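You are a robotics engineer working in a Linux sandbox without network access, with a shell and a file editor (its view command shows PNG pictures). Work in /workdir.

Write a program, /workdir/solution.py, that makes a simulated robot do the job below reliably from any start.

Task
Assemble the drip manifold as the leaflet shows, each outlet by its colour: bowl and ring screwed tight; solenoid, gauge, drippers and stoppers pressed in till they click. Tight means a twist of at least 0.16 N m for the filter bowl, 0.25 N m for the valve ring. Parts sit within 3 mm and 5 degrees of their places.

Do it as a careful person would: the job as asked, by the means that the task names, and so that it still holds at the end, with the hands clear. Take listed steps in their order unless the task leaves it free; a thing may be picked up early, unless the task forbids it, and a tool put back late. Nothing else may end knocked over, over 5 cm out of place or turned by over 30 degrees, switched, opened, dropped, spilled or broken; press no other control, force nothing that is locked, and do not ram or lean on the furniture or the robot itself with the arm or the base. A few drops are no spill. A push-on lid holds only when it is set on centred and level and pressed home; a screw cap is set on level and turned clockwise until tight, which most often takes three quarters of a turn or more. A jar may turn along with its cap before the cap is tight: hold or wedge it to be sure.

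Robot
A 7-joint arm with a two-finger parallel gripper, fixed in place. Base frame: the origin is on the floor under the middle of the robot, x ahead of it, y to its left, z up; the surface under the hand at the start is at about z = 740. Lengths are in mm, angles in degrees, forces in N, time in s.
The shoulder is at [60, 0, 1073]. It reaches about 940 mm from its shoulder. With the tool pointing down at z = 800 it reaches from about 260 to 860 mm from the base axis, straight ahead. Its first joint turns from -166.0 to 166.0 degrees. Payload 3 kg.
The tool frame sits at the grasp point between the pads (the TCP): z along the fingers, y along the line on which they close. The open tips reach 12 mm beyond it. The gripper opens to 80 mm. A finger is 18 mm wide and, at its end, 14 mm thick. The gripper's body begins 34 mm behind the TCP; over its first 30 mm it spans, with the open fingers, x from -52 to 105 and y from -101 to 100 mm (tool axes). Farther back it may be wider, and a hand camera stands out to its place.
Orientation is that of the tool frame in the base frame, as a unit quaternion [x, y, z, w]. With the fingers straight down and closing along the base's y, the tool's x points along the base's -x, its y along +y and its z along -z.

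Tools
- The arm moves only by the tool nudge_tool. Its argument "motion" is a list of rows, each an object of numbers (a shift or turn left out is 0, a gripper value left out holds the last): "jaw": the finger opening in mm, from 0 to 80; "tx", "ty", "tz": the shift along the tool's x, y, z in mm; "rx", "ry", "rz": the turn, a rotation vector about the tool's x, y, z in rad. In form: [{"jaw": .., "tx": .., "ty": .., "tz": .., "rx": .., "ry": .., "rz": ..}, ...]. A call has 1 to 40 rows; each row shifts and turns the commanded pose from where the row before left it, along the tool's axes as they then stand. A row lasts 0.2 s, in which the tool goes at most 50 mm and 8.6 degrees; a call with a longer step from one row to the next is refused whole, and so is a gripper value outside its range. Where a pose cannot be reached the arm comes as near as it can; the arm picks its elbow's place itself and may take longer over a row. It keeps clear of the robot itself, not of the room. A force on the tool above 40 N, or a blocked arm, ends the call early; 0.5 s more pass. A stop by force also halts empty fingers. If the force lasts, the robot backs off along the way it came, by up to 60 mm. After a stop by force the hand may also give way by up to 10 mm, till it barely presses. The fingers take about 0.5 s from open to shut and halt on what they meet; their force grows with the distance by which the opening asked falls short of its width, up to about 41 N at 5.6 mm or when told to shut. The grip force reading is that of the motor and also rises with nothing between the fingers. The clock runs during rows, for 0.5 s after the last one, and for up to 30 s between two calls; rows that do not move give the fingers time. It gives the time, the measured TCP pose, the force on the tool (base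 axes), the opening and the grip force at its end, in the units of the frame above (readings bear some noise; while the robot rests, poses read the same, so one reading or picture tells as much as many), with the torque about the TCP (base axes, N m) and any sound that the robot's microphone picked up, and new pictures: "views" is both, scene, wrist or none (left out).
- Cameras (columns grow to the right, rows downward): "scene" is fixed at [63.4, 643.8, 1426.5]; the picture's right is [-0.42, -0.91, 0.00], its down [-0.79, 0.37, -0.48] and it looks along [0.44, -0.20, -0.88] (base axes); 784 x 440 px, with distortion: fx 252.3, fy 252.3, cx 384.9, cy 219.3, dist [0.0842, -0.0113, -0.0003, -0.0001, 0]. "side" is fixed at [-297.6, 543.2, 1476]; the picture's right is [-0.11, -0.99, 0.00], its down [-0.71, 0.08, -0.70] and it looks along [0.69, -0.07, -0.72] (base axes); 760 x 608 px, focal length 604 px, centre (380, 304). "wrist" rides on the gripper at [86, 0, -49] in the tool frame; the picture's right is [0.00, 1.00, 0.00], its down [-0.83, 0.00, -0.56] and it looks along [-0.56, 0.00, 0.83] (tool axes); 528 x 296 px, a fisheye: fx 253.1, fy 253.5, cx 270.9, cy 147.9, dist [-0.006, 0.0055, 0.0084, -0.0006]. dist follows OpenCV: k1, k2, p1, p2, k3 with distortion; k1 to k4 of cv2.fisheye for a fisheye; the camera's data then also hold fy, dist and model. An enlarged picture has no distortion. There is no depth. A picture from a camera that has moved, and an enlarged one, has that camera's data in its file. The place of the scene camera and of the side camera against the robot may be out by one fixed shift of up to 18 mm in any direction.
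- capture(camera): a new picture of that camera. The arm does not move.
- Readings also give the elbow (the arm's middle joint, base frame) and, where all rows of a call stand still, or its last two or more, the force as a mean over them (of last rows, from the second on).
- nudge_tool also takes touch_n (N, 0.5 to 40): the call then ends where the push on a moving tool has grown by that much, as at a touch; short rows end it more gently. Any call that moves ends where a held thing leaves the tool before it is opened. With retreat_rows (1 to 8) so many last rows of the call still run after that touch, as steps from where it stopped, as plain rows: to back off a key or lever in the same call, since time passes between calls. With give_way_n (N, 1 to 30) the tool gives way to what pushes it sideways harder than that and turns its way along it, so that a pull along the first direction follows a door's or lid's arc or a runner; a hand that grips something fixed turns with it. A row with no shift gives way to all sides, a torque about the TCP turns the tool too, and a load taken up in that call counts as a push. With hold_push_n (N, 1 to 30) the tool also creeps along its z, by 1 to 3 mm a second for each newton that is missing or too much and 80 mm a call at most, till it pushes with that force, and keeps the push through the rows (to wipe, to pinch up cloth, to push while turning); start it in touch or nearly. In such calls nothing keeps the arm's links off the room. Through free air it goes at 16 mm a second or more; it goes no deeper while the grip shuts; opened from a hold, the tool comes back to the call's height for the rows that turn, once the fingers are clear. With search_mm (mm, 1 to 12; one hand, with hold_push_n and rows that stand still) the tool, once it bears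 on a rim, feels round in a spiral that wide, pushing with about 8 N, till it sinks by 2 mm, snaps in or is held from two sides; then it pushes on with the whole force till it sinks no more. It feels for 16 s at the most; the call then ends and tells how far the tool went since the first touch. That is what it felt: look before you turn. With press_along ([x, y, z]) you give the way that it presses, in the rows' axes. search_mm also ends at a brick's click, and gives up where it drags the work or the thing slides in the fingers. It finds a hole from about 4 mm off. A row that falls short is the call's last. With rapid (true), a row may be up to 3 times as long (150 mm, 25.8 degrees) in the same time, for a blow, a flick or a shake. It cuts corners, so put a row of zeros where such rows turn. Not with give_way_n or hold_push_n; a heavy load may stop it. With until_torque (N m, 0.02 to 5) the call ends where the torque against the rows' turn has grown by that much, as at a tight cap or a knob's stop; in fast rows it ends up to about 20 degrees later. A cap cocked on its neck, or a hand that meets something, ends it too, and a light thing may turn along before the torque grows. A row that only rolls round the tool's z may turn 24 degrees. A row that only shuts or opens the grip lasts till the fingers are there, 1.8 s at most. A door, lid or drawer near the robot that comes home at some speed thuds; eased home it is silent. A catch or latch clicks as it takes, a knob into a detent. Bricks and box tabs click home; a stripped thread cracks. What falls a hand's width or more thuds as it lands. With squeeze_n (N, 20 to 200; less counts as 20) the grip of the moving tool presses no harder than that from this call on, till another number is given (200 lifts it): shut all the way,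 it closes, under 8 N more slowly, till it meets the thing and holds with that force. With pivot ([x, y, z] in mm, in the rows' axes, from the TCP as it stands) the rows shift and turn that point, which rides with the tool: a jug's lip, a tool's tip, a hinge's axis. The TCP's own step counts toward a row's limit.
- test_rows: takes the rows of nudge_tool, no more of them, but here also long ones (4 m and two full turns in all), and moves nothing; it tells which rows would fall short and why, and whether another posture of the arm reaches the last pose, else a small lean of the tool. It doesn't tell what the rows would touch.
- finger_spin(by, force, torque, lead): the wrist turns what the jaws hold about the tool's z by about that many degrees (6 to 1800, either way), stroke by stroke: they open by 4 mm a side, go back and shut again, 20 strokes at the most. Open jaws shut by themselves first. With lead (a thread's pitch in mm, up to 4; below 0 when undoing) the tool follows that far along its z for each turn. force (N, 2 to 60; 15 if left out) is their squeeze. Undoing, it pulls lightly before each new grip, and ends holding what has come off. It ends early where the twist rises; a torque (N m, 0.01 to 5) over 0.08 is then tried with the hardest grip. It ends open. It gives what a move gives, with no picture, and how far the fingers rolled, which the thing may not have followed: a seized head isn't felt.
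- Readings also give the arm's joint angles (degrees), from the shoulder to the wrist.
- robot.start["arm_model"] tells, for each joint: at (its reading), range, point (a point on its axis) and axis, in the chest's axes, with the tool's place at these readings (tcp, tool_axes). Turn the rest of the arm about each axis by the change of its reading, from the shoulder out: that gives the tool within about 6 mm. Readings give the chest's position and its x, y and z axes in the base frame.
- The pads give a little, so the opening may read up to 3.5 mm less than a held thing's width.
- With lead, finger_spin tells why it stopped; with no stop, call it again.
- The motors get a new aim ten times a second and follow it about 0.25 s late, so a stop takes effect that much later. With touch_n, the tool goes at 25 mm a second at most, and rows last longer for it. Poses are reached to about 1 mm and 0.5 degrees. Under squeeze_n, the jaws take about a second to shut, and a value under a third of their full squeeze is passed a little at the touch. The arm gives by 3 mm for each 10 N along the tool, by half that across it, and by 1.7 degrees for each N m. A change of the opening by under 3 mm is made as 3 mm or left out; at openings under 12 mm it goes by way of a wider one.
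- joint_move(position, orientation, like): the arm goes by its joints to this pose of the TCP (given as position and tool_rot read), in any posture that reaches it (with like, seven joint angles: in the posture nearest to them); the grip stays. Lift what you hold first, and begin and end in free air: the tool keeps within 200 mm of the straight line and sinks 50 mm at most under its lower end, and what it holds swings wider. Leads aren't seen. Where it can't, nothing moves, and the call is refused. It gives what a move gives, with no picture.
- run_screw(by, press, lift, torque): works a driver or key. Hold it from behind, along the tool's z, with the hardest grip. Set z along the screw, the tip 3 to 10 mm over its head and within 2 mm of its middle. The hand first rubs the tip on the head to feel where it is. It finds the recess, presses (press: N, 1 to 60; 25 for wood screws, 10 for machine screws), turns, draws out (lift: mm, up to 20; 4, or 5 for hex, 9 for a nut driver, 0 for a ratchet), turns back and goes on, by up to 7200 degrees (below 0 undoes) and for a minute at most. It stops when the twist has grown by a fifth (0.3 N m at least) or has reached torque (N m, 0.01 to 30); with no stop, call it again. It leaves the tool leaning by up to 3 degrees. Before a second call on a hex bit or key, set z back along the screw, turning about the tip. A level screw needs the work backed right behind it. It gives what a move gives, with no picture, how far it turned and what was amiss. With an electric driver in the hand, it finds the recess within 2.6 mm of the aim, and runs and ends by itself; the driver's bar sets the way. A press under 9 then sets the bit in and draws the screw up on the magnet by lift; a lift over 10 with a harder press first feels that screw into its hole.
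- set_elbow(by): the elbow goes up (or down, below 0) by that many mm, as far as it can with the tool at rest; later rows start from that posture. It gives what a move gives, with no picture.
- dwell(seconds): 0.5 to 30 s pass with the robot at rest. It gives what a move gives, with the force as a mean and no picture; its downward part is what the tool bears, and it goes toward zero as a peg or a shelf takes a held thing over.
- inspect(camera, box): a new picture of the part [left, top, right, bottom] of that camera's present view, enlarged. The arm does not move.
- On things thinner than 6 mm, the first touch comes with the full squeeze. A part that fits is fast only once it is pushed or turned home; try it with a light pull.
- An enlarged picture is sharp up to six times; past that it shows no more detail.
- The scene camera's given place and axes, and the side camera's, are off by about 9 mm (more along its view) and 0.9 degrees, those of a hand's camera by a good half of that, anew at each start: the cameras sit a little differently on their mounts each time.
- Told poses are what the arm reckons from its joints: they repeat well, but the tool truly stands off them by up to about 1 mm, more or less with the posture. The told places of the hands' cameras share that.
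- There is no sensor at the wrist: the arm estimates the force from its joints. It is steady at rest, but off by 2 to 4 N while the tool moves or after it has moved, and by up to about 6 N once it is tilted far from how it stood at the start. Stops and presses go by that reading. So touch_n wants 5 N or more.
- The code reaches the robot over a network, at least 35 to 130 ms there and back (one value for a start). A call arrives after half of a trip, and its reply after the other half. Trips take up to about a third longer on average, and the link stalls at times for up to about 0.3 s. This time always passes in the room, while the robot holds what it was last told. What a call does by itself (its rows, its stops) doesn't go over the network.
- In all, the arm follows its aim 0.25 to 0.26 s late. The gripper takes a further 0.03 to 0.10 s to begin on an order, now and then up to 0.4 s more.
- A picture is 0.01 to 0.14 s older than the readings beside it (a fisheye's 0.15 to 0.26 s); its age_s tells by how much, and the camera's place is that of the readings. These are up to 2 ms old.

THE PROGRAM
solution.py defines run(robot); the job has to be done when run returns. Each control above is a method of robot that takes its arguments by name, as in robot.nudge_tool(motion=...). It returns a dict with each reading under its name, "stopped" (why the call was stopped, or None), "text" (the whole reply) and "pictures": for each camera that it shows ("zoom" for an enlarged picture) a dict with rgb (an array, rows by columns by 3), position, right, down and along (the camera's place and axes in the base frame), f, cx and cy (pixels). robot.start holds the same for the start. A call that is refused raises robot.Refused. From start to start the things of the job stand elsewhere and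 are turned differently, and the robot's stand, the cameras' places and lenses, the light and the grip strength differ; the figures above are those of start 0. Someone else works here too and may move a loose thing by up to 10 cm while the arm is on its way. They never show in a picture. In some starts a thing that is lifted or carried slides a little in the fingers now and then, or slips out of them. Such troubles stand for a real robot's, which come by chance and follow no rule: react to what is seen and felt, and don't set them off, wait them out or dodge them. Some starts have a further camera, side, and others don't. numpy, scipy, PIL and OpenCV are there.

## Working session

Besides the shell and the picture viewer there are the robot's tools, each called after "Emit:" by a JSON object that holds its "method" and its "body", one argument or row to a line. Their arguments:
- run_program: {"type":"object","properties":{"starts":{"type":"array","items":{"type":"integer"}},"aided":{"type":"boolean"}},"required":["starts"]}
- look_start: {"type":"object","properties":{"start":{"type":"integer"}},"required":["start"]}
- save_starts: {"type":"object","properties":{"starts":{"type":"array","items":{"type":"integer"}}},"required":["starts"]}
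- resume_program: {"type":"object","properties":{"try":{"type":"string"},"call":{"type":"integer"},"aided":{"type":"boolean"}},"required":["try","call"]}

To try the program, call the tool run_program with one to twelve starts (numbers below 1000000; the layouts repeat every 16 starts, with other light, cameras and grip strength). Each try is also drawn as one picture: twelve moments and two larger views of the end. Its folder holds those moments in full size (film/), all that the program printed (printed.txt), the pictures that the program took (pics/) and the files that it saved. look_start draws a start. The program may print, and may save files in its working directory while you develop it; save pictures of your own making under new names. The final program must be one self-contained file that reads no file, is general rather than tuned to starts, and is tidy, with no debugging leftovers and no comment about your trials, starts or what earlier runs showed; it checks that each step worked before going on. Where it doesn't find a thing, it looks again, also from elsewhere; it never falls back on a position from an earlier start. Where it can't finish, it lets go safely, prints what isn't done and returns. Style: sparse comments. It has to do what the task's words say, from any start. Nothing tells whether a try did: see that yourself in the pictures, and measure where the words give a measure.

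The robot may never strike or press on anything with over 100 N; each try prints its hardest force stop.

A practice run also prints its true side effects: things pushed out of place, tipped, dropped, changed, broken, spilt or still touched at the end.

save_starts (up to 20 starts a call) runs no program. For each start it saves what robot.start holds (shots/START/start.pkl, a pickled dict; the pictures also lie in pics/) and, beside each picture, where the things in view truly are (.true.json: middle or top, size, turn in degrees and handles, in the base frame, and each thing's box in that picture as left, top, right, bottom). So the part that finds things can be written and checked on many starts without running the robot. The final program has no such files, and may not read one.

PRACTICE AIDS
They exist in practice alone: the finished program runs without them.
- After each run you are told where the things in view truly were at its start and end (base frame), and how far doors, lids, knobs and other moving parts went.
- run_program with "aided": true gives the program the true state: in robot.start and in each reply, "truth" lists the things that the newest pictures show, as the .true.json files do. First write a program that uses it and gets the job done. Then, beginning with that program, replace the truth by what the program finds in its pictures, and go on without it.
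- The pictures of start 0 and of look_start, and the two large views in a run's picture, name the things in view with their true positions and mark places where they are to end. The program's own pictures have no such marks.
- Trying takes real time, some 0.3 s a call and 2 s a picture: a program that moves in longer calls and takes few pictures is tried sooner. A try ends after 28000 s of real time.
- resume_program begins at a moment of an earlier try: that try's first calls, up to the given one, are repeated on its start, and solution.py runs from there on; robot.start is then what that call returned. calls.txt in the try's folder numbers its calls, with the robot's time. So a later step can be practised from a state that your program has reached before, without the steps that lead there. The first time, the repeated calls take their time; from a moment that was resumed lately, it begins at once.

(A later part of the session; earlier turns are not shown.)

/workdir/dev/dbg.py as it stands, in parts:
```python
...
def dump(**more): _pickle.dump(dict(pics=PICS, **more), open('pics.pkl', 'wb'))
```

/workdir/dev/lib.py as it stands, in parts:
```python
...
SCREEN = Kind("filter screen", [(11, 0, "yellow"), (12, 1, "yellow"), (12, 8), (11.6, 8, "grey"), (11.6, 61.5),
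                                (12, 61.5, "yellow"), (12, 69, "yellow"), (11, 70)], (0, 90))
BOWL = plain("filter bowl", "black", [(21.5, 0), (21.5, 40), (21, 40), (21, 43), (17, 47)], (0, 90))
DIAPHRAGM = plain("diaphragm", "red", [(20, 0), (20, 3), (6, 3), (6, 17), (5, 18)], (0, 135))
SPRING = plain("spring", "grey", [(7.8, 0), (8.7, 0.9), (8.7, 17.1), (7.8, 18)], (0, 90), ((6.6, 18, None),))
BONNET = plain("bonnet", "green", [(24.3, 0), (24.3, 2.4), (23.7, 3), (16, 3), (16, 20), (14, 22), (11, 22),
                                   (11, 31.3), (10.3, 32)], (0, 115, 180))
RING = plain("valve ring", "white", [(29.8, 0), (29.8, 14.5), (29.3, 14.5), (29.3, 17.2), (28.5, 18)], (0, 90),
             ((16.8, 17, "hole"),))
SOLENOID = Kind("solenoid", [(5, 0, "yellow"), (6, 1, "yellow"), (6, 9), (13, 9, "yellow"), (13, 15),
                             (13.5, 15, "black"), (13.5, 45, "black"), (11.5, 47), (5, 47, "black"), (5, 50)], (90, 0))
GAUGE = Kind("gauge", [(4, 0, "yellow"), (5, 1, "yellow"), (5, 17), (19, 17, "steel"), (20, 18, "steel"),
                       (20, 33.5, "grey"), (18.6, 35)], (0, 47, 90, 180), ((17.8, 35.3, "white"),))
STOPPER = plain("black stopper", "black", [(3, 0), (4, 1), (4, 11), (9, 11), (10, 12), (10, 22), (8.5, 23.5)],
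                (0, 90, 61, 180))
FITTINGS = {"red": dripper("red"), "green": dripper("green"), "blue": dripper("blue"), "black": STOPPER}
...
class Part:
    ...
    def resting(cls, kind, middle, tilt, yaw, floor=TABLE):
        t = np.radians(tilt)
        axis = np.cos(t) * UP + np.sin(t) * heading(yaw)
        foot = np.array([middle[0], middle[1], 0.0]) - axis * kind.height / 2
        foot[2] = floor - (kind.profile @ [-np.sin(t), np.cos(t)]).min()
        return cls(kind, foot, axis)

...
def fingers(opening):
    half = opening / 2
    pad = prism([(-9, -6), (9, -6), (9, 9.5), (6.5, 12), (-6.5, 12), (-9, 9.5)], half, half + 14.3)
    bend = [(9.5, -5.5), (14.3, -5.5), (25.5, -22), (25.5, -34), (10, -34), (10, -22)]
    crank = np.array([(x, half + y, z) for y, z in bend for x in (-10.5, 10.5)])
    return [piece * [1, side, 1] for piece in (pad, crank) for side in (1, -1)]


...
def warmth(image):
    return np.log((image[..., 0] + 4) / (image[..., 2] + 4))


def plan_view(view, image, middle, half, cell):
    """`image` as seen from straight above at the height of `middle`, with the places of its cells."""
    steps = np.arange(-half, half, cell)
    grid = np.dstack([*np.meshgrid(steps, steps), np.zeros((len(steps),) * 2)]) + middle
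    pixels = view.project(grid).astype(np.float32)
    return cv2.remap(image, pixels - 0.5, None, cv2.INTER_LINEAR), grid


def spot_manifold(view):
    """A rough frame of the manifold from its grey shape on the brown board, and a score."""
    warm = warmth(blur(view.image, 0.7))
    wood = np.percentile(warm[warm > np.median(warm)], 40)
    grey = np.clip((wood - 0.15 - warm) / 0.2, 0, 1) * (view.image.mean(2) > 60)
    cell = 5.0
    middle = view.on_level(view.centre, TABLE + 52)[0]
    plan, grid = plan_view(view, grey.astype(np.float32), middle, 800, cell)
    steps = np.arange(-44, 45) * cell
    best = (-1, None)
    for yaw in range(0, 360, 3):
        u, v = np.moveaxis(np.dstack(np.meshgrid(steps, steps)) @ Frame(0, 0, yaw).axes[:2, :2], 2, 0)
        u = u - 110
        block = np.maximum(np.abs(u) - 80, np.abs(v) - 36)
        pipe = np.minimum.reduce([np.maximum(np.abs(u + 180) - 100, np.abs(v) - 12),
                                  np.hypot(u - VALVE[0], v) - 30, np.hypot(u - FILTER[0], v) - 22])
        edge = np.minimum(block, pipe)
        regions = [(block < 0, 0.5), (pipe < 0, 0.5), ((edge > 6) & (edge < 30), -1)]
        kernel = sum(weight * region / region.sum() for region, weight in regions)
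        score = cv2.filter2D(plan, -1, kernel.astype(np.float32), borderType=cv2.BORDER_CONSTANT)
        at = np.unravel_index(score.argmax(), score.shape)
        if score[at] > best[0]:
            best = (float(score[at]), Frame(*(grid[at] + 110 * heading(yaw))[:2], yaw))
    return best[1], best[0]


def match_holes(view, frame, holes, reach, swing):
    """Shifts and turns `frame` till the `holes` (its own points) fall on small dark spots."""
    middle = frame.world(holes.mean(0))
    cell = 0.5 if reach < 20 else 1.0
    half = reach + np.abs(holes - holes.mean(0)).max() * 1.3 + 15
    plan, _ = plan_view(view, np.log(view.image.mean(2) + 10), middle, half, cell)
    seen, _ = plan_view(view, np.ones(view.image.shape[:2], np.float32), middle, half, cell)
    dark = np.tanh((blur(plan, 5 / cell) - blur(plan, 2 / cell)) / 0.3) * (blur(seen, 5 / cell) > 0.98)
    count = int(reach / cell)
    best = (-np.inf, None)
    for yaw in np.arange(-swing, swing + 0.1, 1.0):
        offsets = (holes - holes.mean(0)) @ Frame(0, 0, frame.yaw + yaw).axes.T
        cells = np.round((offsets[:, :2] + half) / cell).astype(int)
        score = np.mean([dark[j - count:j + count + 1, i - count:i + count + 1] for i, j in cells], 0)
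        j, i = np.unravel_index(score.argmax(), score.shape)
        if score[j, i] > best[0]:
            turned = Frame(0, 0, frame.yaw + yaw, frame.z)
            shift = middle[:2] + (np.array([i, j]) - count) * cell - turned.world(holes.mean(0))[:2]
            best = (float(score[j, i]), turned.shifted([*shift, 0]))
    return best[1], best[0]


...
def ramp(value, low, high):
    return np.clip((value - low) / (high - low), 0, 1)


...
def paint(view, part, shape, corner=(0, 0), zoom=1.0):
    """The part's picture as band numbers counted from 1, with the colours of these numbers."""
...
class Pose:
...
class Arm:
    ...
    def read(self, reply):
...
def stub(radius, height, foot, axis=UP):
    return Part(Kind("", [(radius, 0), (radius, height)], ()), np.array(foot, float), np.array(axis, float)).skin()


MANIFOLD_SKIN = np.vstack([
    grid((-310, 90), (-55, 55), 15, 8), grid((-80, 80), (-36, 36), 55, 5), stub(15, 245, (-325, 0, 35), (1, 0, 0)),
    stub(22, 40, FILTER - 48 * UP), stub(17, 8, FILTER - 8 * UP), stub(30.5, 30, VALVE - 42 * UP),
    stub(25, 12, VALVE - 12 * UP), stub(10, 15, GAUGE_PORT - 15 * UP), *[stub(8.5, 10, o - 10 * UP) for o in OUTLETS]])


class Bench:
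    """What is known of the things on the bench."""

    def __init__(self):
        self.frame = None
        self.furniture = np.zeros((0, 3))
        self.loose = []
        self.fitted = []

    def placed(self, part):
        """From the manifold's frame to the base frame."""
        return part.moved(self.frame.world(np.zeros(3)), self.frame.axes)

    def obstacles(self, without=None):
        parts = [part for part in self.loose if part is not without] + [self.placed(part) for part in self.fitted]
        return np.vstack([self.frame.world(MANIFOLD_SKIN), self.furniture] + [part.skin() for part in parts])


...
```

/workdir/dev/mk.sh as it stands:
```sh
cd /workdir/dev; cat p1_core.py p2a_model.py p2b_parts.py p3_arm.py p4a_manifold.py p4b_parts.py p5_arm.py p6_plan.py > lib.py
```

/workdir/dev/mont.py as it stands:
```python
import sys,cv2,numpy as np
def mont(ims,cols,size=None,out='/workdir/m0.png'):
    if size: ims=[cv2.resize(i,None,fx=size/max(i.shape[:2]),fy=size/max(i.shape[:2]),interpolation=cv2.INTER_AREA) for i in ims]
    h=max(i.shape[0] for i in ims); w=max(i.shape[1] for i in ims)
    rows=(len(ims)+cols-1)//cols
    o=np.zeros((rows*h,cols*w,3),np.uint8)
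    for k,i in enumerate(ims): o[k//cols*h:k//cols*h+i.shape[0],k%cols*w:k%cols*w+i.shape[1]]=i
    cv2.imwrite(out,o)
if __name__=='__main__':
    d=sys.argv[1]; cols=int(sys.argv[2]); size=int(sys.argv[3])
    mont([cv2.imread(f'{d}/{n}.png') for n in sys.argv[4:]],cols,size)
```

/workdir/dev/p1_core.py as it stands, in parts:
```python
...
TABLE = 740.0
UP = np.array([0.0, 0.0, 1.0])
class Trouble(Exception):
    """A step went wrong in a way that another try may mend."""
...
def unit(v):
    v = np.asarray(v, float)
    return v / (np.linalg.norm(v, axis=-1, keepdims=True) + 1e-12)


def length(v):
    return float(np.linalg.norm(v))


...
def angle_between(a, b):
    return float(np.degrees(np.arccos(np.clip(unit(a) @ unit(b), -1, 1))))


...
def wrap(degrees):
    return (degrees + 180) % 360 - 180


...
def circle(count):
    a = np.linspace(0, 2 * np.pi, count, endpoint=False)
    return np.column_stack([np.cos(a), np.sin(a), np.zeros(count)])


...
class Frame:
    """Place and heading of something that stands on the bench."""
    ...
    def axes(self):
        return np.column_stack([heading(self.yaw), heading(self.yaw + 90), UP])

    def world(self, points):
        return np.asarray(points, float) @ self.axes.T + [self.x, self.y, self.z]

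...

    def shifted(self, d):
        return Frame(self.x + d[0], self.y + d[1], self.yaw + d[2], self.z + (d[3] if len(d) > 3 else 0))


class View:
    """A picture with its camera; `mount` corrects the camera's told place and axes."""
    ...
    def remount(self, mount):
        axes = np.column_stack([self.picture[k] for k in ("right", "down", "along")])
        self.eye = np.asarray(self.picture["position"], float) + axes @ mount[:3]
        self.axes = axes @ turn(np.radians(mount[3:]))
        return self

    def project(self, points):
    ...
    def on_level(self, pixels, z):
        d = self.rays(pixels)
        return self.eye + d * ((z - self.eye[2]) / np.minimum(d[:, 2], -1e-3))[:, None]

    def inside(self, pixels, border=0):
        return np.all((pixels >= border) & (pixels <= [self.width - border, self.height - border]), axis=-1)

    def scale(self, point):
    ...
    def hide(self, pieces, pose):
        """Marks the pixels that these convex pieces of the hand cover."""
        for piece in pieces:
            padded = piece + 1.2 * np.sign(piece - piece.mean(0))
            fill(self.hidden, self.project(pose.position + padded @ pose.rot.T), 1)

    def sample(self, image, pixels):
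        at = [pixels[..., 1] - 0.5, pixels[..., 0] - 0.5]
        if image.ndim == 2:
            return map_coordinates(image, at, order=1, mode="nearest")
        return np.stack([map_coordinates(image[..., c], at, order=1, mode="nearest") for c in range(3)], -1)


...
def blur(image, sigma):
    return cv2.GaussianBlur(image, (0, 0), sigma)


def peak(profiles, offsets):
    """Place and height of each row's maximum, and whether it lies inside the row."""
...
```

View /workdir/m0.png

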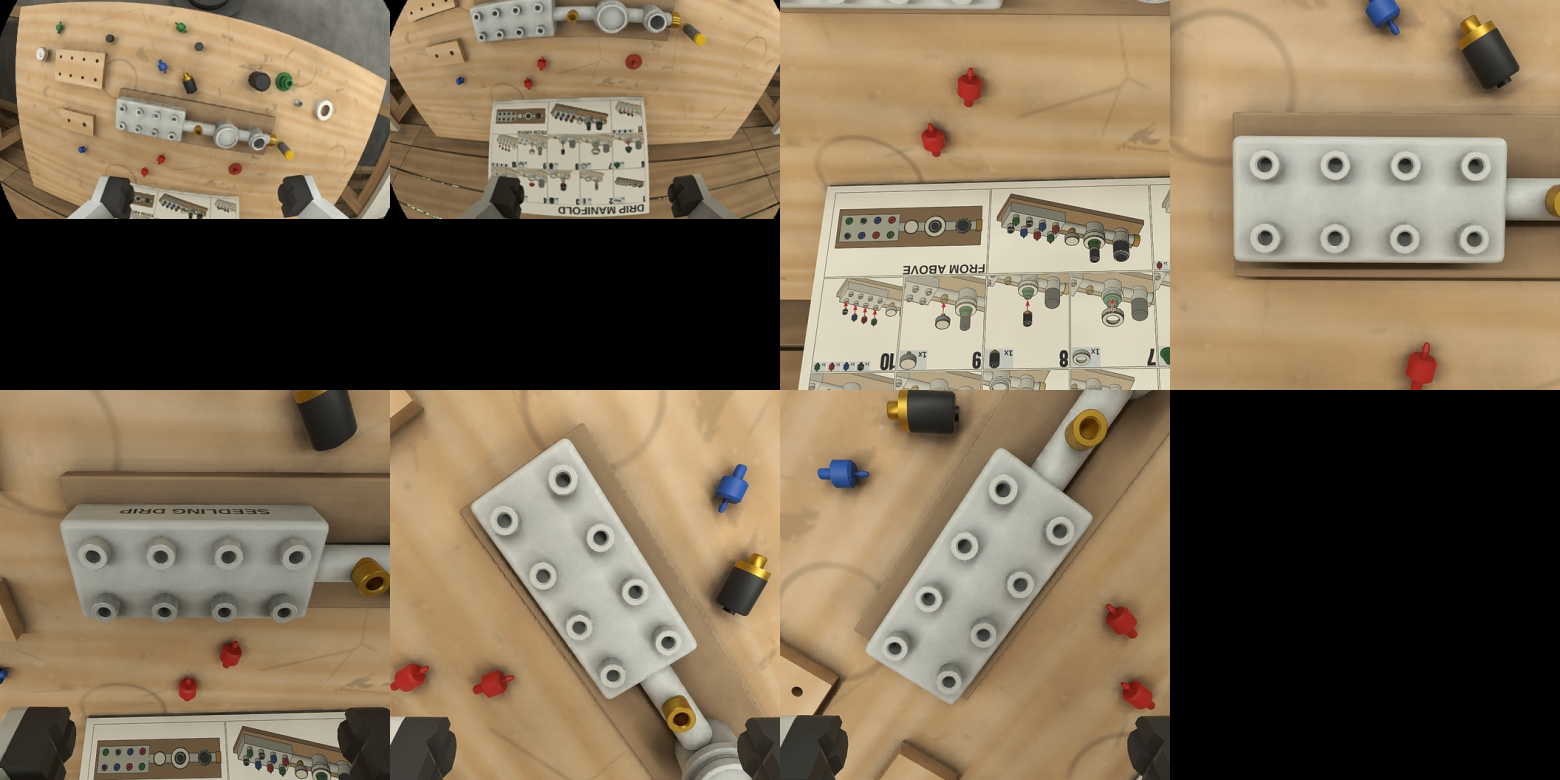

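```bash
cd /workdir/dev; cp p4a_manifold.py p4a_old.py; cat > p2a_model.py <<'E'


# ---------------------------------------------------------------- the manifold

@dataclass(eq=False)
class Port:
    """A chamfered bore. The manifold's frame lies on the bench under the outlets, with x along the flow."""
    top: np.ndarray
    radius: float

    def at(self, height):
        return np.array([*self.top[:2], height])


FILTER = Port(np.array([-260.0, 0, 70]), 12.8)
VALVE = Port(np.array([-182.0, 0, 68]), 20.4)
SOCKET = Port(np.array([-182.0, 0, 100]), 6.2)
GAUGE_PORT = Port(np.array([-116.0, 0, 62]), 5.2)
OUTLETS = [Port(np.array([x, y, 66.0]), 4.2) for y in (21, -21) for x in (-60, -20, 20, 60)]
E
python - <<'E'
s=open('p4a_manifold.py').read()
head=s[:s.index('def match_holes')]
head=head.replace("VALVE[0]","VALVE.top[0]").replace("FILTER[0]","FILTER.top[0]")
head=head.replace('''def plan_view(view, image, middle, half, cell):
    """`image` as seen from straight above at the height of `middle`, with the places of its cells."""
    steps = np.arange(-half, half, cell)
    grid = np.dstack([*np.meshgrid(steps, steps), np.zeros((len(steps),) * 2)]) + middle
    pixels = view.project(grid).astype(np.float32)
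    return cv2.remap(image, pixels - 0.5, None, cv2.INTER_LINEAR), grid
''','''def square(count, cell):
    steps = np.arange(-count, count + 1) * cell
    return np.dstack([*np.meshgrid(steps, steps), np.zeros((len(steps),) * 2)])
''').replace('''    middle = view.on_level(view.centre, TABLE + 52)[0]
    plan, grid = plan_view(view, grey.astype(np.float32), middle, 800, cell)
    steps = np.arange(-44, 45) * cell
''','''    places = view.on_level(view.centre, TABLE + 52)[0] + square(160, cell)
    plan = view.warp(grey * (1 - view.hidden), places)
''').replace('''        u, v = np.moveaxis(np.dstack(np.meshgrid(steps, steps)) @ Frame(0, 0, yaw).axes[:2, :2], 2, 0)
        u = u - 110
''','''        u, v, _ = np.moveaxis(square(44, cell) @ Frame(0, 0, yaw).axes - [110, 0, 0], 2, 0)
''').replace("grid[at]","places[at]")
body='''def rim_response(view, light, frame, port, count, cell):
    """How much there is of a rim with a dark inside, at each shift of the port by up to `count` cells."""
    pad = int((port.radius + 3) / cell)
    places = frame.world(port.top - 0.5 * UP + square(count + pad, cell))
    seen = view.warp(1 - view.hidden, places) > 0.9
    seen = cv2.erode(seen.astype(np.uint8), np.ones((5, 5), np.uint8))
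    slope = np.array(np.gradient(blur(view.warp(light, places), max(0.6, 0.45 / cell)))[::-1]) / cell
    slope *= seen / (np.linalg.norm(slope, axis=0) + 0.06)
    offsets = square(pad, cell)
    ring = np.exp(-((np.linalg.norm(offsets, axis=2) - port.radius - 0.5) / max(0.7, cell)) ** 2)
    kernels = np.moveaxis(unit(offsets), 2, 0) * ring / ring.sum()
    return sum(cv2.filter2D(s, -1, k.astype(np.float32)) for s, k in zip(slope, kernels))[pad:-pad, pad:-pad]


def match_ports(view, frame, ports, reach, swing):
    """Shifts `frame` by up to `reach` and turns it by up to `swing` till its ports fall on rims."""
    light = np.log(view.image.mean(2) + 10)
    cell = 0.5 if reach < 25 else 1.0
    middle = np.mean([port.top for port in ports], 0)
    levers = np.array([port.top - middle for port in ports]) * [1, 1, 0]
    count = int(reach / cell)
    spare = int(np.abs(levers).max() * np.radians(swing) / cell) + 2
    responses = [rim_response(view, light, frame, port, count + spare, cell) for port in ports]
    best = (-np.inf, None)
    for yaw in sorted(np.linspace(-swing, swing, 2 * spare - 3), key=abs):
        moves = np.round((levers @ Frame(0, 0, yaw).axes.T - levers) / cell).astype(int) + spare
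        score = sum(r[j:j + 2 * count + 1, i:i + 2 * count + 1] for r, (i, j, _) in zip(responses, moves))
        j, i = np.unravel_index(score.argmax(), score.shape)
        if score[j, i] - 0.01 * abs(yaw) > best[0]:
            best = (score[j, i] - 0.01 * abs(yaw), [(i - count) * cell, (j - count) * cell, yaw])
    return frame.nudged(best[1], middle)


def rim_edges(view, frame, ports, reach):
    """Finds both edges of the ports' chamfers within `reach` mm: own points, pixels and directions."""
    rim = circle(32)
    local = np.vstack([port.top - lip * UP + (port.radius + 1 - lip) * rim for port in ports for lip in (0, 1)])
    outward = np.tile(rim, (2 * len(ports), 1))
    pixels = view.project(frame.world(local))
    normal = unit(view.project(frame.world(local + 0.1 * np.cross(UP, outward))) - pixels)[:, ::-1] * [1, -1]
    normal *= np.sign(np.sum((view.project(frame.world(local + 0.1 * outward)) - pixels) * normal, 1))[:, None]
    span = max(1.5, reach * view.scale(frame.world(local.mean(0))))
    offsets = np.linspace(-span, span, int(4 * span) + 1)
    profiles = view.sample(blur(view.image.mean(2), 0.8), pixels[:, None] + offsets[:, None] * normal[:, None])
    offset, strength, inner = peak(np.gradient(profiles, offsets, axis=1), offsets)
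    facing = (unit(view.eye - frame.world(local)) @ frame.axes * (UP - outward)).sum(1) > 0.15
    good = inner & facing & (strength > 0.022 * profiles.mean(1)) & view.shows(pixels, span)
    return local[good], (pixels + offset[:, None] * normal)[good], normal[good]


def rim_misfit(view, frame, edges):
    local, pixels, normal = edges
    return np.sum((view.project(frame.world(local)) - pixels) * normal, 1)


def fit_rims(view, frame, ports, spread):
    """Refines `frame`, which may be off by `spread` (x, y, yaw, z), and counts the rim points that bear it out."""
    middle = np.mean([port.top for port in ports], 0)
    scale = view.scale(frame.world(middle))
    x = np.zeros(4)
    for reach in (0.7, 0.45, 0.45):
        edges = rim_edges(view, frame.nudged(x, middle), ports, reach)
        if len(edges[0]) < 10:
            return frame, 0
        fit = least_squares(lambda d: np.r_[rim_misfit(view, frame.nudged(d, middle), edges) / scale, 0.3 * d / spread],
                            x, loss="soft_l1", f_scale=0.1)
        x = fit.x
    return frame.nudged(x, middle), int(np.sum(np.abs(fit.fun[:-4]) < 0.15))


def fit_mount(views, frame):
    """Fits the hand camera's seat and the manifold's frame to several views of the outlets."""
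    found = [(view, *fit_rims(view, match_ports(view, frame, OUTLETS, 24, 4), OUTLETS, [3, 3, 3, 30])) for view in views]
    edges = [(view, rim_edges(view, own, OUTLETS, 0.45)) for view, own, support in found if support > 120]
    if len(edges) < 3:
        raise Trouble("the outlets can't be made out")

    def misfit(x):
        sags = x[10:].reshape(-1, 3)
        rims = [rim_misfit(view.remount(x[4:10]), frame.nudged(x[:4] + [a, b, 0, c]), seen) / view.scale(frame.world(UP))
                for (view, seen), (a, b, c) in zip(edges, sags)]
        return np.concatenate(rims + [0.3 * x[3:] / np.r_[0.6, 5, 5, 5, 0.6, 0.6, 0.6, [0.35] * sags.size]])

    x = least_squares(misfit, np.zeros(10 + 3 * len(edges))).x
    fit = least_squares(misfit, x, loss="soft_l1", f_scale=0.3)
    if np.median(np.abs(fit.fun)) > 0.15:
        raise Trouble("the views of the outlets disagree")
    return frame.nudged(fit.x[:4]), fit.x[4:10]
'''
open('p4a_manifold.py','w').write(head+body)
s=open('p1_core.py').read()
s=s.replace('''    def shifted(self, d):
        return Frame(self.x + d[0], self.y + d[1], self.yaw + d[2], self.z + (d[3] if len(d) > 3 else 0))
''','''    def nudged(self, change, pivot=np.zeros(3)):
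        """Shifted along its own axes and turned about its own point `pivot`: `change` is x, y, yaw and maybe z."""
        dx, dy, yaw, dz = (*change, 0)[:4]
        x, y, z = self.world(pivot + [dx, dy, dz]) - Frame(0, 0, self.yaw + yaw, 0).world(pivot)
        return Frame(x, y, self.yaw + yaw, z)
''')
s=s.replace('''    def inside(self, pixels, border=0):
        return np.all((pixels >= border) & (pixels <= [self.width - border, self.height - border]), axis=-1)
''','''    def shows(self, pixels, border=0):
        inside = np.all((pixels >= border) & (pixels <= [self.width - border, self.height - border]), axis=-1)
        column, line = np.moveaxis(np.clip(pixels, 0, [self.width - 1, self.height - 1]).astype(int), -1, 0)
        return inside & (self.hidden[line, column] == 0)
''')
s=s.replace('''    def sample(self, image, pixels):''','''    def warp(self, image, places):
        """What `image` shows at a grid of places."""
        return cv2.remap(image.astype(np.float32), self.project(places).astype(np.float32) - 0.5, None, cv2.INTER_LINEAR)

    def sample(self, image, pixels):''')
open('p1_core.py','w').write(s)
s=open('p6_plan.py').read()
a=s.index('MANIFOLD_SKIN'); b=s.index('class Bench')
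s=s[:a]+'''MANIFOLD_SKIN = np.vstack([
    grid((-310, 90), (-55, 55), 15, 8), grid((-80, 80), (-36, 36), 55, 5), stub(15, 245, (-325, 0, 35), (1, 0, 0)),
    stub(22, 40, FILTER.at(22)), stub(17, 8, FILTER.at(62)), stub(30.5, 30, VALVE.at(27)), stub(25, 11, VALVE.at(57)),
    stub(10, 15, GAUGE_PORT.at(47)), *[stub(8.5, 10, outlet.at(56)) for outlet in OUTLETS]])


'''+s[b:]
open('p6_plan.py','w').write(s)
E
sh mk.sh; cat > data.py <<'E'
from lib import *
import pickle,json,glob,time,os
from mont import mont
np.set_printoptions(precision=2, suppress=True, linewidth=200)
NAMES = {'filter screen': SCREEN, 'filter bowl': BOWL, 'valve diaphragm': DIAPHRAGM, 'diaphragm spring': SPRING, 'valve bonnet': BONNET,
         'valve ring': RING, 'valve solenoid': SOLENOID, 'pressure gauge': GAUGE, 'red dripper': FITTINGS['red'], 'blue dripper': FITTINGS['blue'],
         'green dripper': FITTINGS['green'], 'black outlet stopper': STOPPER}
def view_of(p,mount=None,gain=None):
    v=View(p['picture'],p['mount'] if mount is None else mount,p['gain'] if gain is None else gain); v.hide(fingers(p['opening']),Pose(p['position'],p['rot'])); return v
def from_png(path):
    j=json.load(open(path[:-4]+'.json')); j['rgb']=cv2.imread(path)[:,:,::-1].copy(); return j
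def truth(layout):
    out=[]
    for f in glob.glob(f'/workdir/shots/{layout%16}/pics/*true.json')+glob.glob(f'/workdir/shots/{96+layout%16 if layout%16>3 else 112+layout%16}/pics/*true.json'):
        for t in json.load(open(f))['things']:
            if t['name'] in NAMES and not any(length(p.middle[:2]-t['centre'][:2])<12 for p in out): out.append(Part.resting(NAMES[t['name']],t['centre'],t['tilt'],t['yaw']+180))
    return out
def bgr(v): return np.ascontiguousarray(np.clip(v.image,0,255)[:,:,::-1].astype(np.uint8))
E
cat > t4.py <<'E'
from data import *
for d in sorted(glob.glob('../runs/015_*')):
    t=time.time()
    if os.path.exists(d+'/pics.pkl'):
        P=pickle.load(open(d+'/pics.pkl','rb'))['pics']; V=[view_of(p,np.zeros(6)) for p in P[:7]]
    else: V=[View(from_png(f)) for f in sorted(glob.glob(d+'/pics/*.png'))[3:]]
    fr,sc=spot_manifold(V[0]); fr=match_ports(V[3],fr,OUTLETS,30,8)
    sup=[fit_rims(v, match_ports(v, fr, OUTLETS, 24, 4), OUTLETS, [3, 3, 3, 30]) for v in V[3:7]]
    try: fr,m=fit_mount(V[3:7],fr)
    except Trouble as e: print(e); m=0
    print(d[-2:],[(n,round(float(f.z-740),1)) for f,n in sup],np.array([fr.x,fr.y,fr.yaw,fr.z]),m,'%.1f'%(time.time()-t))
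E
python t4.py
```

```text
32 [(279, 3.7), (232, 1.5), (199, 3.1), (168, 3.3)] [430.74 417.37 315.04 739.88] [ 6.35  3.07  4.21 -0.07  0.21  0.03] 1.2
33 [(227, -3.9), (209, -3.2), (181, -3.6), (196, -3.7)] [549.83  -9.21 270.11 739.46] [ 4.21  1.37 -3.31  0.18  0.58 -0.17] 1.1
34 [(228, 0.3), (170, 1.0), (194, 0.7), (231, 0.7)] [537.34 381.5  314.78 740.  ] [-1.16  0.91  0.55  0.29 -0.4   0.07] 1.2
36 [(290, 3.0), (240, 1.7), (255, 2.5), (248, 2.8)] [537.67 311.8  314.88 739.9 ] [-1.49  2.23  3.4  -0.    0.06 -0.52] 1.2
37 [(275, -0.0), (194, -2.2), (223, -0.9), (251, -0.6)] [ 311.6  -466.    225.04  739.93] [ 0.76  4.49  0.28  0.07 -0.2  -0.61] 1.1
the outlets can't be made out
40 [(66, -0.0), (67, 1.0), (70, 0.7), (61, 1.3)] [568.98 416.15 315.   740.  ] 0 1.0
the outlets can't be made out
43 [(62, -4.3), (54, -2.1), (59, -2.4), (55, -3.7)] [ 552.12 -110.83  270.    740.  ] 0 1.0
the outlets can't be made out
44 [(54, -0.1), (48, -0.0), (44, 0.6), (62, 1.9)] [ 647.14 -110.24  270.    740.  ] 0 1.0
the outlets can't be made out
45 [(56, 1.2), (50, 0.6), (40, -0.0), (50, 1.3)] [466.58 386.16 314.   740.  ] 0 1.0
46 [(222, -3.8), (169, 0.1), (217, -2.7), (220, -2.5)] [431.38 346.83 315.15 739.87] [-3.22 -5.68 -3.88  0.06  0.05 -0.07] 1.1
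```

```bash
cd /workdir/dev; python - <<'E'
s=open('p4a_manifold.py').read()
s=s.replace('''    return frame.nudged(best[1], middle)
''','''    return frame.nudged(best[1], middle), best[0]


def match_outlets(view, frame, reach, swing):
    """The outlets' frame in a view whose camera may stand nearer or farther than it is told to."""
    tries = [match_ports(view, frame.nudged([0, 0, 0, dz]), OUTLETS, reach, swing) for dz in np.arange(-20, 21, 2.5)]
    return fit_rims(view, max(tries, key=lambda found: found[1])[0], OUTLETS, [3, 3, 3, 30])
''')
s=s.replace("*fit_rims(view, match_ports(view, frame, OUTLETS, 24, 4), OUTLETS, [3, 3, 3, 30]))","*match_outlets(view, frame, 25, 4))")
s=s.replace('''    """Shifts `frame` by up to `reach` and turns it by up to `swing` till its ports fall on rims."""''','''    """Shifts `frame` by up to `reach` and turns it by up to `swing` till its ports fall on rims; with a score."""''')
open('p4a_manifold.py','w').write(s)
s=open('t4.py').read()
s=s.replace("fr=match_ports(V[3],fr,OUTLETS,30,8)","fr=match_outlets(V[3],fr,30,8)[0]; fr.z=TABLE").replace("fit_rims(v, match_ports(v, fr, OUTLETS, 24, 4), OUTLETS, [3, 3, 3, 30])","match_outlets(v,fr,25,4)")
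s=s.replace("    print(d[-2:]","    pickle.dump((fr,m),open('cal_%s.pkl'%d[-2:],'wb')); print(d[-2:]")
open('t4.py','w').write(s)
E
sh mk.sh; python t4.py
```

```text
32 [(276, 3.7), (240, 1.5), (81, 1.6), (255, 3.4)] [430.76 417.28 315.1  739.97] [ 5.98  2.92  4.12 -0.12  0.28 -0.01] 3.6
33 [(242, -4.0), (193, -3.5), (227, -3.9), (204, -4.0)] [549.84  -9.21 270.1  739.52] [ 4.25  1.51 -3.39  0.21  0.57 -0.16] 3.7
34 [(228, 0.3), (172, 0.9), (191, 0.7), (230, 0.7)] [537.33 381.51 314.78 740.01] [-1.16  0.91  0.55  0.29 -0.4   0.07] 3.7
36 [(289, 3.0), (242, 1.7), (254, 2.6), (252, 2.8)] [537.67 311.81 314.88 739.9 ] [-1.51  2.22  3.4  -0.01  0.07 -0.52] 3.6
37 [(274, -0.0), (192, -2.2), (221, -0.9), (251, -0.6)] [ 311.6  -466.    225.04  739.93] [ 0.78  4.5   0.28  0.08 -0.2  -0.61] 3.6
40 [(236, 5.5), (214, 3.9), (239, 5.5), (251, 5.3)] [572.37 416.97 315.2  739.89] [-0.84  1.87  6.31 -0.14 -0.11 -0.62] 3.7
43 [(261, -9.6), (192, -6.1), (215, -8.9), (229, -8.7)] [ 550.04 -110.54  269.98  739.97] [-0.21 -1.28 -9.65  0.35 -0.05  0.35] 3.6
44 [(282, 8.4), (226, 6.4), (236, 7.7), (227, 8.2)] [ 649.39 -109.83  269.98  739.89] [-0.21  1.51  8.76 -0.07  0.13 -0.04] 3.6
45 [(303, 10.5), (271, 10.7), (282, 10.8), (276, 10.9)] [466.43 381.83 314.78 739.97] [-4.67 -2.81 10.5   0.1   0.42 -0.31] 3.5
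46 [(224, -3.8), (168, 0.1), (216, -2.8), (217, -2.5)] [431.38 346.83 315.15 739.88] [-3.25 -5.69 -3.89  0.06  0.06 -0.08] 3.6
```

```bash
cd /workdir/dev; python - <<'E'
s=open('p4a_manifold.py').read()
s=s.replace('''    tries = [match_ports(view, frame.nudged([0, 0, 0, dz]), OUTLETS, reach, swing) for dz in np.arange(-20, 21, 2.5)]
    return fit_rims(view, max(tries, key=lambda found: found[1])[0], OUTLETS, [3, 3, 3, 30])
''','''    for heights, limits in ((np.arange(-21, 22, 3.5), (reach, swing)), (np.arange(-2.4, 2.5, 1.2), (3, 1.5))):
        tries = [match_ports(view, frame.nudged([0, 0, 0, dz]), OUTLETS, *limits) for dz in heights]
        frame = max(tries, key=lambda found: found[1])[0]
    return fit_rims(view, frame, OUTLETS, [3, 3, 3, 30])
''')
open('p4a_manifold.py','w').write(s)
E
cat > p4c_bench.py <<'E'


# ---------------------------------------------------------------- seeing the leaflet and the racks

def sheet(places):
    """From the leaflet's own coordinates (along and up the sheet) to its frame under the lower edge."""
    u, v = np.moveaxis(np.asarray(places, float)[..., :2], -1, 0)
    return np.stack([u, v * np.sin(LEAN), SHEET_FOOT + v * np.cos(LEAN)], -1)


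LEAN, SHEET_FOOT = np.radians(30), 4.0


def spot_leaflet(view, front):
    """The leaflet's frame, looked for behind the frame `front`, and a score."""
    warm = warmth(blur(view.image, 0.7))
    wood = np.percentile(warm[warm > np.median(warm)], 40)
    paper = ramp(wood - warm, 0.15, 0.3) * ramp(view.image.mean(2) / np.median(view.image), 0.45, 0.7)
    sides = [(side * 210, v, side, 0) for side in (-1, 1) for v in range(10, 200, 15)]
    border = np.array(sides + [(u, 0, 0, -1) for u in range(-200, 201, 16)])

    def scores(changes, gap):
        frames = [front.nudged(change) for change in changes]
        rims = sheet([border[:, :2] - gap * border[:, 2:], border[:, :2] + gap * border[:, 2:]])
        pixels = view.project([frame.world(rims) for frame in frames])
        inner, outer = np.moveaxis(view.sample(blur(paper, max(0.5, gap / 6)), pixels), 1, 0)
        return ((inner - outer) * view.shows(pixels).all(1)).mean(1)

    best = np.zeros(3)
    for spans, count, gap in (((300, 150, 24), (31, 19, 9), 22), ((24, 18, 6), (9, 9, 9), 8), ((6, 5, 1.5), (7, 7, 7), 3)):
        changes = best + list(itertools.product(*[np.linspace(-s, s, n) for s, n in zip(spans, count)]))
        found = scores(changes, gap)
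        best = changes[found.argmax()]
    return front.nudged(best), float(found.max())
E
python - <<'E'
s=open('/workdir/dev/p4b_parts.py').read()
print(s.count('view.inside'))
E
echo 'cd /workdir/dev; cat p1_core.py p2a_model.py p2b_parts.py p3_arm.py p4a_manifold.py p4b_parts.py p4c_bench.py p5_arm.py p6_plan.py > lib.py' > mk.sh; sh mk.sh; python t4.py | cut -c1-110
cat > t5.py <<'E'
from data import *
ims=[]
for d in sorted(glob.glob('../runs/015_*')):
    if not os.path.exists(d+'/pics.pkl'): continue
    fr,m=pickle.load(open('cal_%s.pkl'%d[-2:],'rb')); P=pickle.load(open(d+'/pics.pkl','rb'))['pics']; V=[view_of(p,m) for p in P]
    t=time.time(); lf,sc=spot_leaflet(V[1],fr.nudged([-130,210,0]))
    print(d[-2:],fr.local(lf.world([0,0,0])),'%.1f'%wrap(lf.yaw-fr.yaw),'%.2f'%sc,'%.1f s'%(time.time()-t))
    G=sheet(np.dstack(np.meshgrid(np.arange(20,220,.4),np.arange(110,-10,-.4))))
    ims.append(V[2].warp(V[2].image,lf.world(G))[:,:,::-1].astype(np.uint8))
mont(ims,3)
E
python t5.py
```

```text
1
32 [(275, 3.7), (237, 1.5), (235, 3.2), (255, 3.4)] [430.73 417.37 315.05 739.88] [ 6.32  3.07  4.21 -0.07  0.
33 [(242, -4.0), (198, -3.5), (227, -3.9), (208, -4.0)] [549.84  -9.21 270.09 739.52] [ 4.28  1.49 -3.38  0.2 
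34 [(229, 0.3), (170, 1.0), (194, 0.7), (231, 0.7)] [537.34 381.5  314.78 740.  ] [-1.16  0.91  0.55  0.29 -0.
36 [(289, 3.0), (239, 1.7), (256, 2.6), (252, 2.8)] [537.67 311.81 314.88 739.9 ] [-1.51  2.22  3.4  -0.01  0.
37 [(276, -0.0), (194, -2.2), (221, -0.9), (252, -0.6)] [ 311.6  -466.    225.04  739.93] [ 0.79  4.5   0.28  
40 [(236, 5.5), (213, 3.9), (238, 5.5), (251, 5.3)] [572.37 416.97 315.19 739.89] [-0.83  1.89  6.3  -0.13 -0.
43 [(261, -9.6), (190, -6.1), (216, -8.9), (224, -8.7)] [ 550.03 -110.54  269.98  739.97] [-0.21 -1.28 -9.65  
44 [(282, 8.4), (225, 6.4), (236, 7.7), (244, 8.2)] [ 649.38 -109.83  269.99  739.89] [-0.2   1.52  8.75 -0.07
45 [(302, 10.5), (274, 10.7), (283, 10.8), (265, 10.9)] [466.43 381.83 314.77 739.97] [-4.66 -2.8  10.5   0.11
46 [(224, -3.8), (168, 0.1), (216, -2.8), (217, -2.5)] [431.38 346.83 315.15 739.88] [-3.26 -5.68 -3.89  0.06 
32 [-170.    232.83    0.  ] -1.0 0.83 0.4 s
33 [-188.    191.83    0.  ] -3.5 0.91 0.3 s
34 [ -6.  214.5   0. ] -6.5 0.91 0.4 s
36 [-74. 204.   0.] -3.5 0.92 0.3 s
37 [-146.    228.33    0.  ] 2.5 0.83 0.3 s
40 [-130.  210.    0.] 2.0 0.88 0.3 s
43 [-18.   143.33   0.  ] 8.5 0.89 0.3 s
44 [-186.    170.67    0.  ] -2.0 0.93 0.3 s
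46 [-88.   211.67   0.  ] 0.0 0.91 0.3 s
```

View /workdir/m0.png

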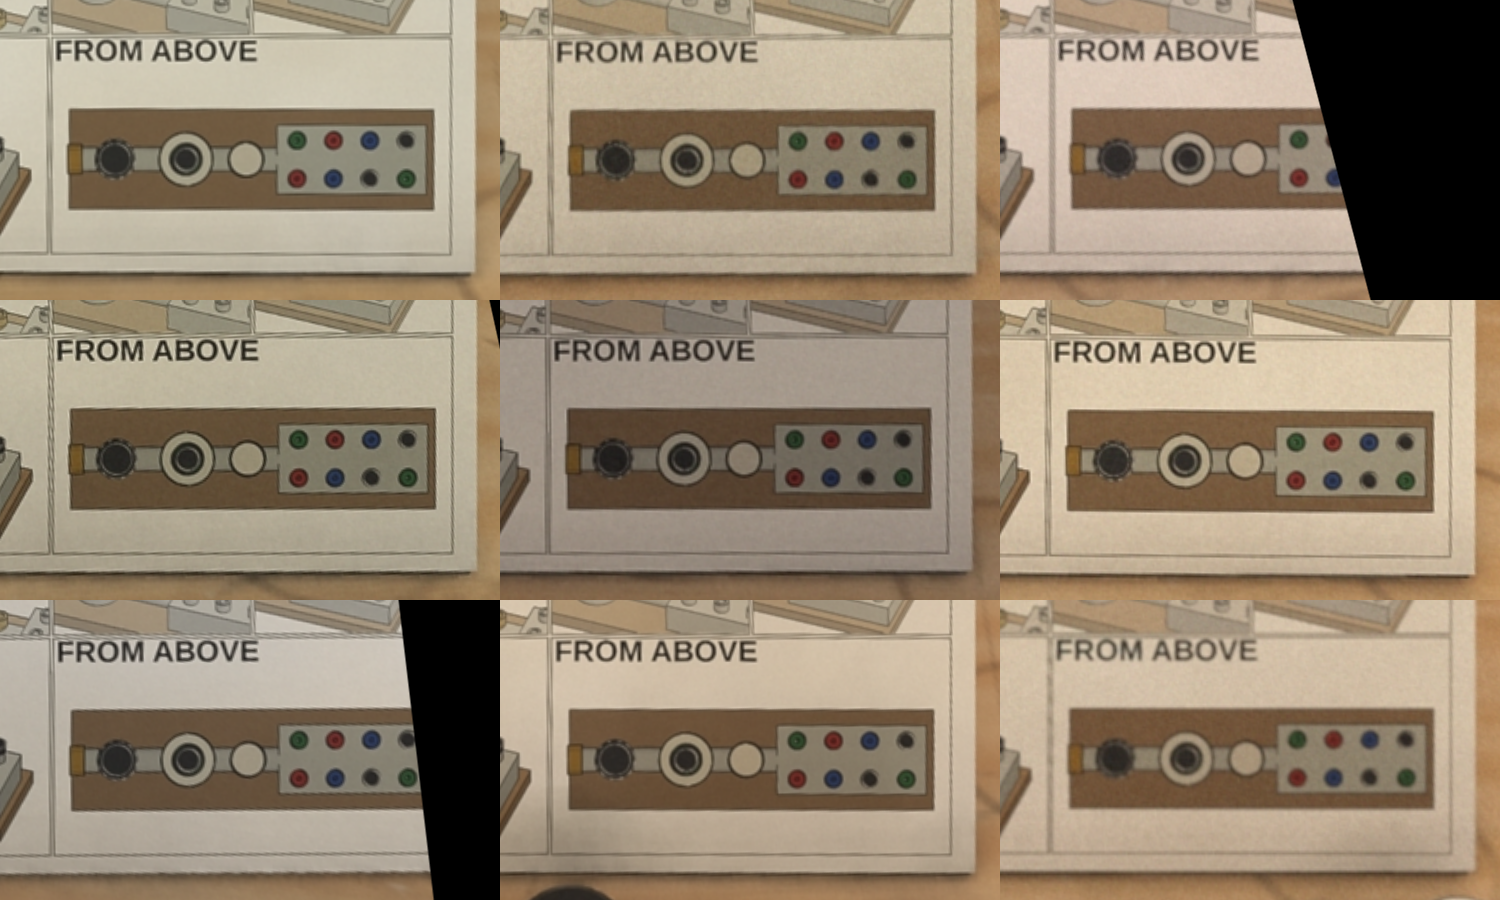

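```bash
cd /workdir/dev; cat > t6.py <<'E'
from data import *
from collections import defaultdict
S=defaultdict(list)
for d in sorted(glob.glob('../runs/015_*')):
    if not os.path.exists(d+'/pics.pkl'): continue
    fr,m=pickle.load(open('cal_%s.pkl'%d[-2:],'rb')); P=pickle.load(open(d+'/pics.pkl','rb'))['pics']
    v=view_of(P[3],m); g=np.median(v.sample(v.image,v.project(fr.world(grid((-70,70),(-5,5),55,5)))),0); gain=g.mean()/g
    T=truth(int(d[-2:])); W=[]
    for p in P[7:]:
        v=view_of(p,m,gain); im=blur(v.image,.6)+3; L=im.mean(2); r=np.log(im[...,0]/im[...,1]); b=np.log(im[...,2]/im[...,1])
        px=v.project(fr.world(grid((-500,300),(-200,-70),0,10))); px=px[v.shows(px,60)].astype(int); w=[np.median(a[px[:,1],px[:,0]]) for a in (r,b,L)]; W.append(w)
        for t in T:
            if angle_between(v.eye-t.middle,UP)>38 or not v.shows(v.project(t.middle),20): continue
            c,cols=paint(v,t,L.shape); ring=(cv2.dilate((c>0).astype(np.uint8),np.ones((35,35)))>0)&(cv2.dilate((c>0).astype(np.uint8),np.ones((17,17)))==0); wl=np.median(L[ring])
            for name in set(cols)-{None,'hole'}:
                k=np.isin(c,[i for i,n in enumerate(cols) if n==name]); k=(cv2.erode(k.astype(np.uint8),np.ones((3,3)))>0)&(v.hidden==0)
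                if k.sum()>3: S[t.kind.name+':'+name].append(np.c_[r[k]-w[0]*0,b[k],L[k]/wl])
        S['wood'].append(np.c_[r[px[:,1],px[:,0]],b[px[:,1],px[:,0]],L[px[:,1],px[:,0]]/w[2]])
    print(d[-2:],gain,g.round(),np.array(W).mean(0),np.array(W).std(0),len(T))
for k,a in sorted(S.items()):
    a=np.vstack(a); print('%-22s'%k,*[np.percentile(a[:,i],[5,50,95]) for i in range(3)])
E
python t6.py
```

```text
32 [0.98 0.98 1.04] [211. 212. 200.] [  0.17  -0.22 176.84] [0.   0.01 7.49] 16
33 [0.95 0.99 1.07] [212. 204. 188.] [  0.18  -0.23 160.98] [0.   0.   6.89] 16
34 [0.95 1.   1.05] [201. 190. 181.] [  0.18  -0.21 167.05] [0.   0.   7.33] 16
36 [0.97 0.97 1.06] [170. 169. 155.] [  0.18  -0.23 142.87] [0.   0.01 9.48] 16
37 [0.96 1.   1.04] [161. 154. 149.] [  0.17  -0.22 134.7 ] [0.   0.01 6.38] 16
40 [0.93 0.99 1.09] [199. 189. 170.] [  0.17  -0.23 160.78] [0.01 0.   2.67] 16
43 [0.99 0.99 1.02] [189. 188. 183.] [  0.17  -0.22 162.54] [0.   0.   9.81] 16
44 [0.94 0.99 1.08] [192. 181. 166.] [  0.17  -0.23 160.97] [0.   0.   5.67] 16
46 [0.93 0.99 1.09] [215. 200. 182.] [  0.17  -0.22 168.4 ] [ 0.    0.   10.38] 16
black stopper:black    [0.   0.07 0.22] [-0.28 -0.05  0.03] [0.26 0.43 0.55]
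blue dripper:blue      [-0.48 -0.3   0.15] [-0.09  0.54  0.65] [0.38 0.6  0.8 ]
bonnet:green           [-0.72 -0.51 -0.24] [-0.73 -0.47 -0.34] [0.23 0.42 0.56]
diaphragm:red          [0.59 0.84 1.  ] [-0.34 -0.24 -0.18] [0.4  0.55 0.62]
filter bowl:black      [0.   0.06 0.23] [-0.28 -0.03  0.03] [0.25 0.35 0.54]
filter screen:grey     [0.03 0.08 0.21] [-0.38 -0.1  -0.03] [0.41 0.56 0.67]
filter screen:yellow   [0.18 0.21 0.25] [-1.88 -1.24 -0.8 ] [0.78 0.92 1.03]
gauge:steel            [0.16 0.18 0.21] [-0.27 -0.24 -0.2 ] [0.57 0.7  0.79]
gauge:white            [-0.04  0.03  0.07] [-0.06 -0.03 -0.  ] [1.14 1.39 1.49]
green dripper:green    [-0.69 -0.49 -0.05] [-0.69 -0.54 -0.39] [0.32 0.49 0.65]
red dripper:red        [0.21 1.01 1.3 ] [-0.35 -0.2  -0.05] [0.4  0.58 0.9 ]
solenoid:black         [0.01 0.08 0.22] [-0.3  -0.06  0.03] [0.22 0.31 0.5 ]
solenoid:yellow        [0.17 0.32 0.45] [-1.6  -0.93 -0.6 ] [0.4  0.57 1.01]
spring:grey            [0.01 0.06 0.16] [-0.21 -0.05  0.01] [0.53 0.77 0.99]
valve ring:white       [-0.01  0.02  0.13] [-0.15 -0.01  0.  ] [0.77 1.36 1.42]
wood                   [0.13 0.17 0.2 ] [-0.28 -0.23 -0.18] [0.67 1.   1.12]
```

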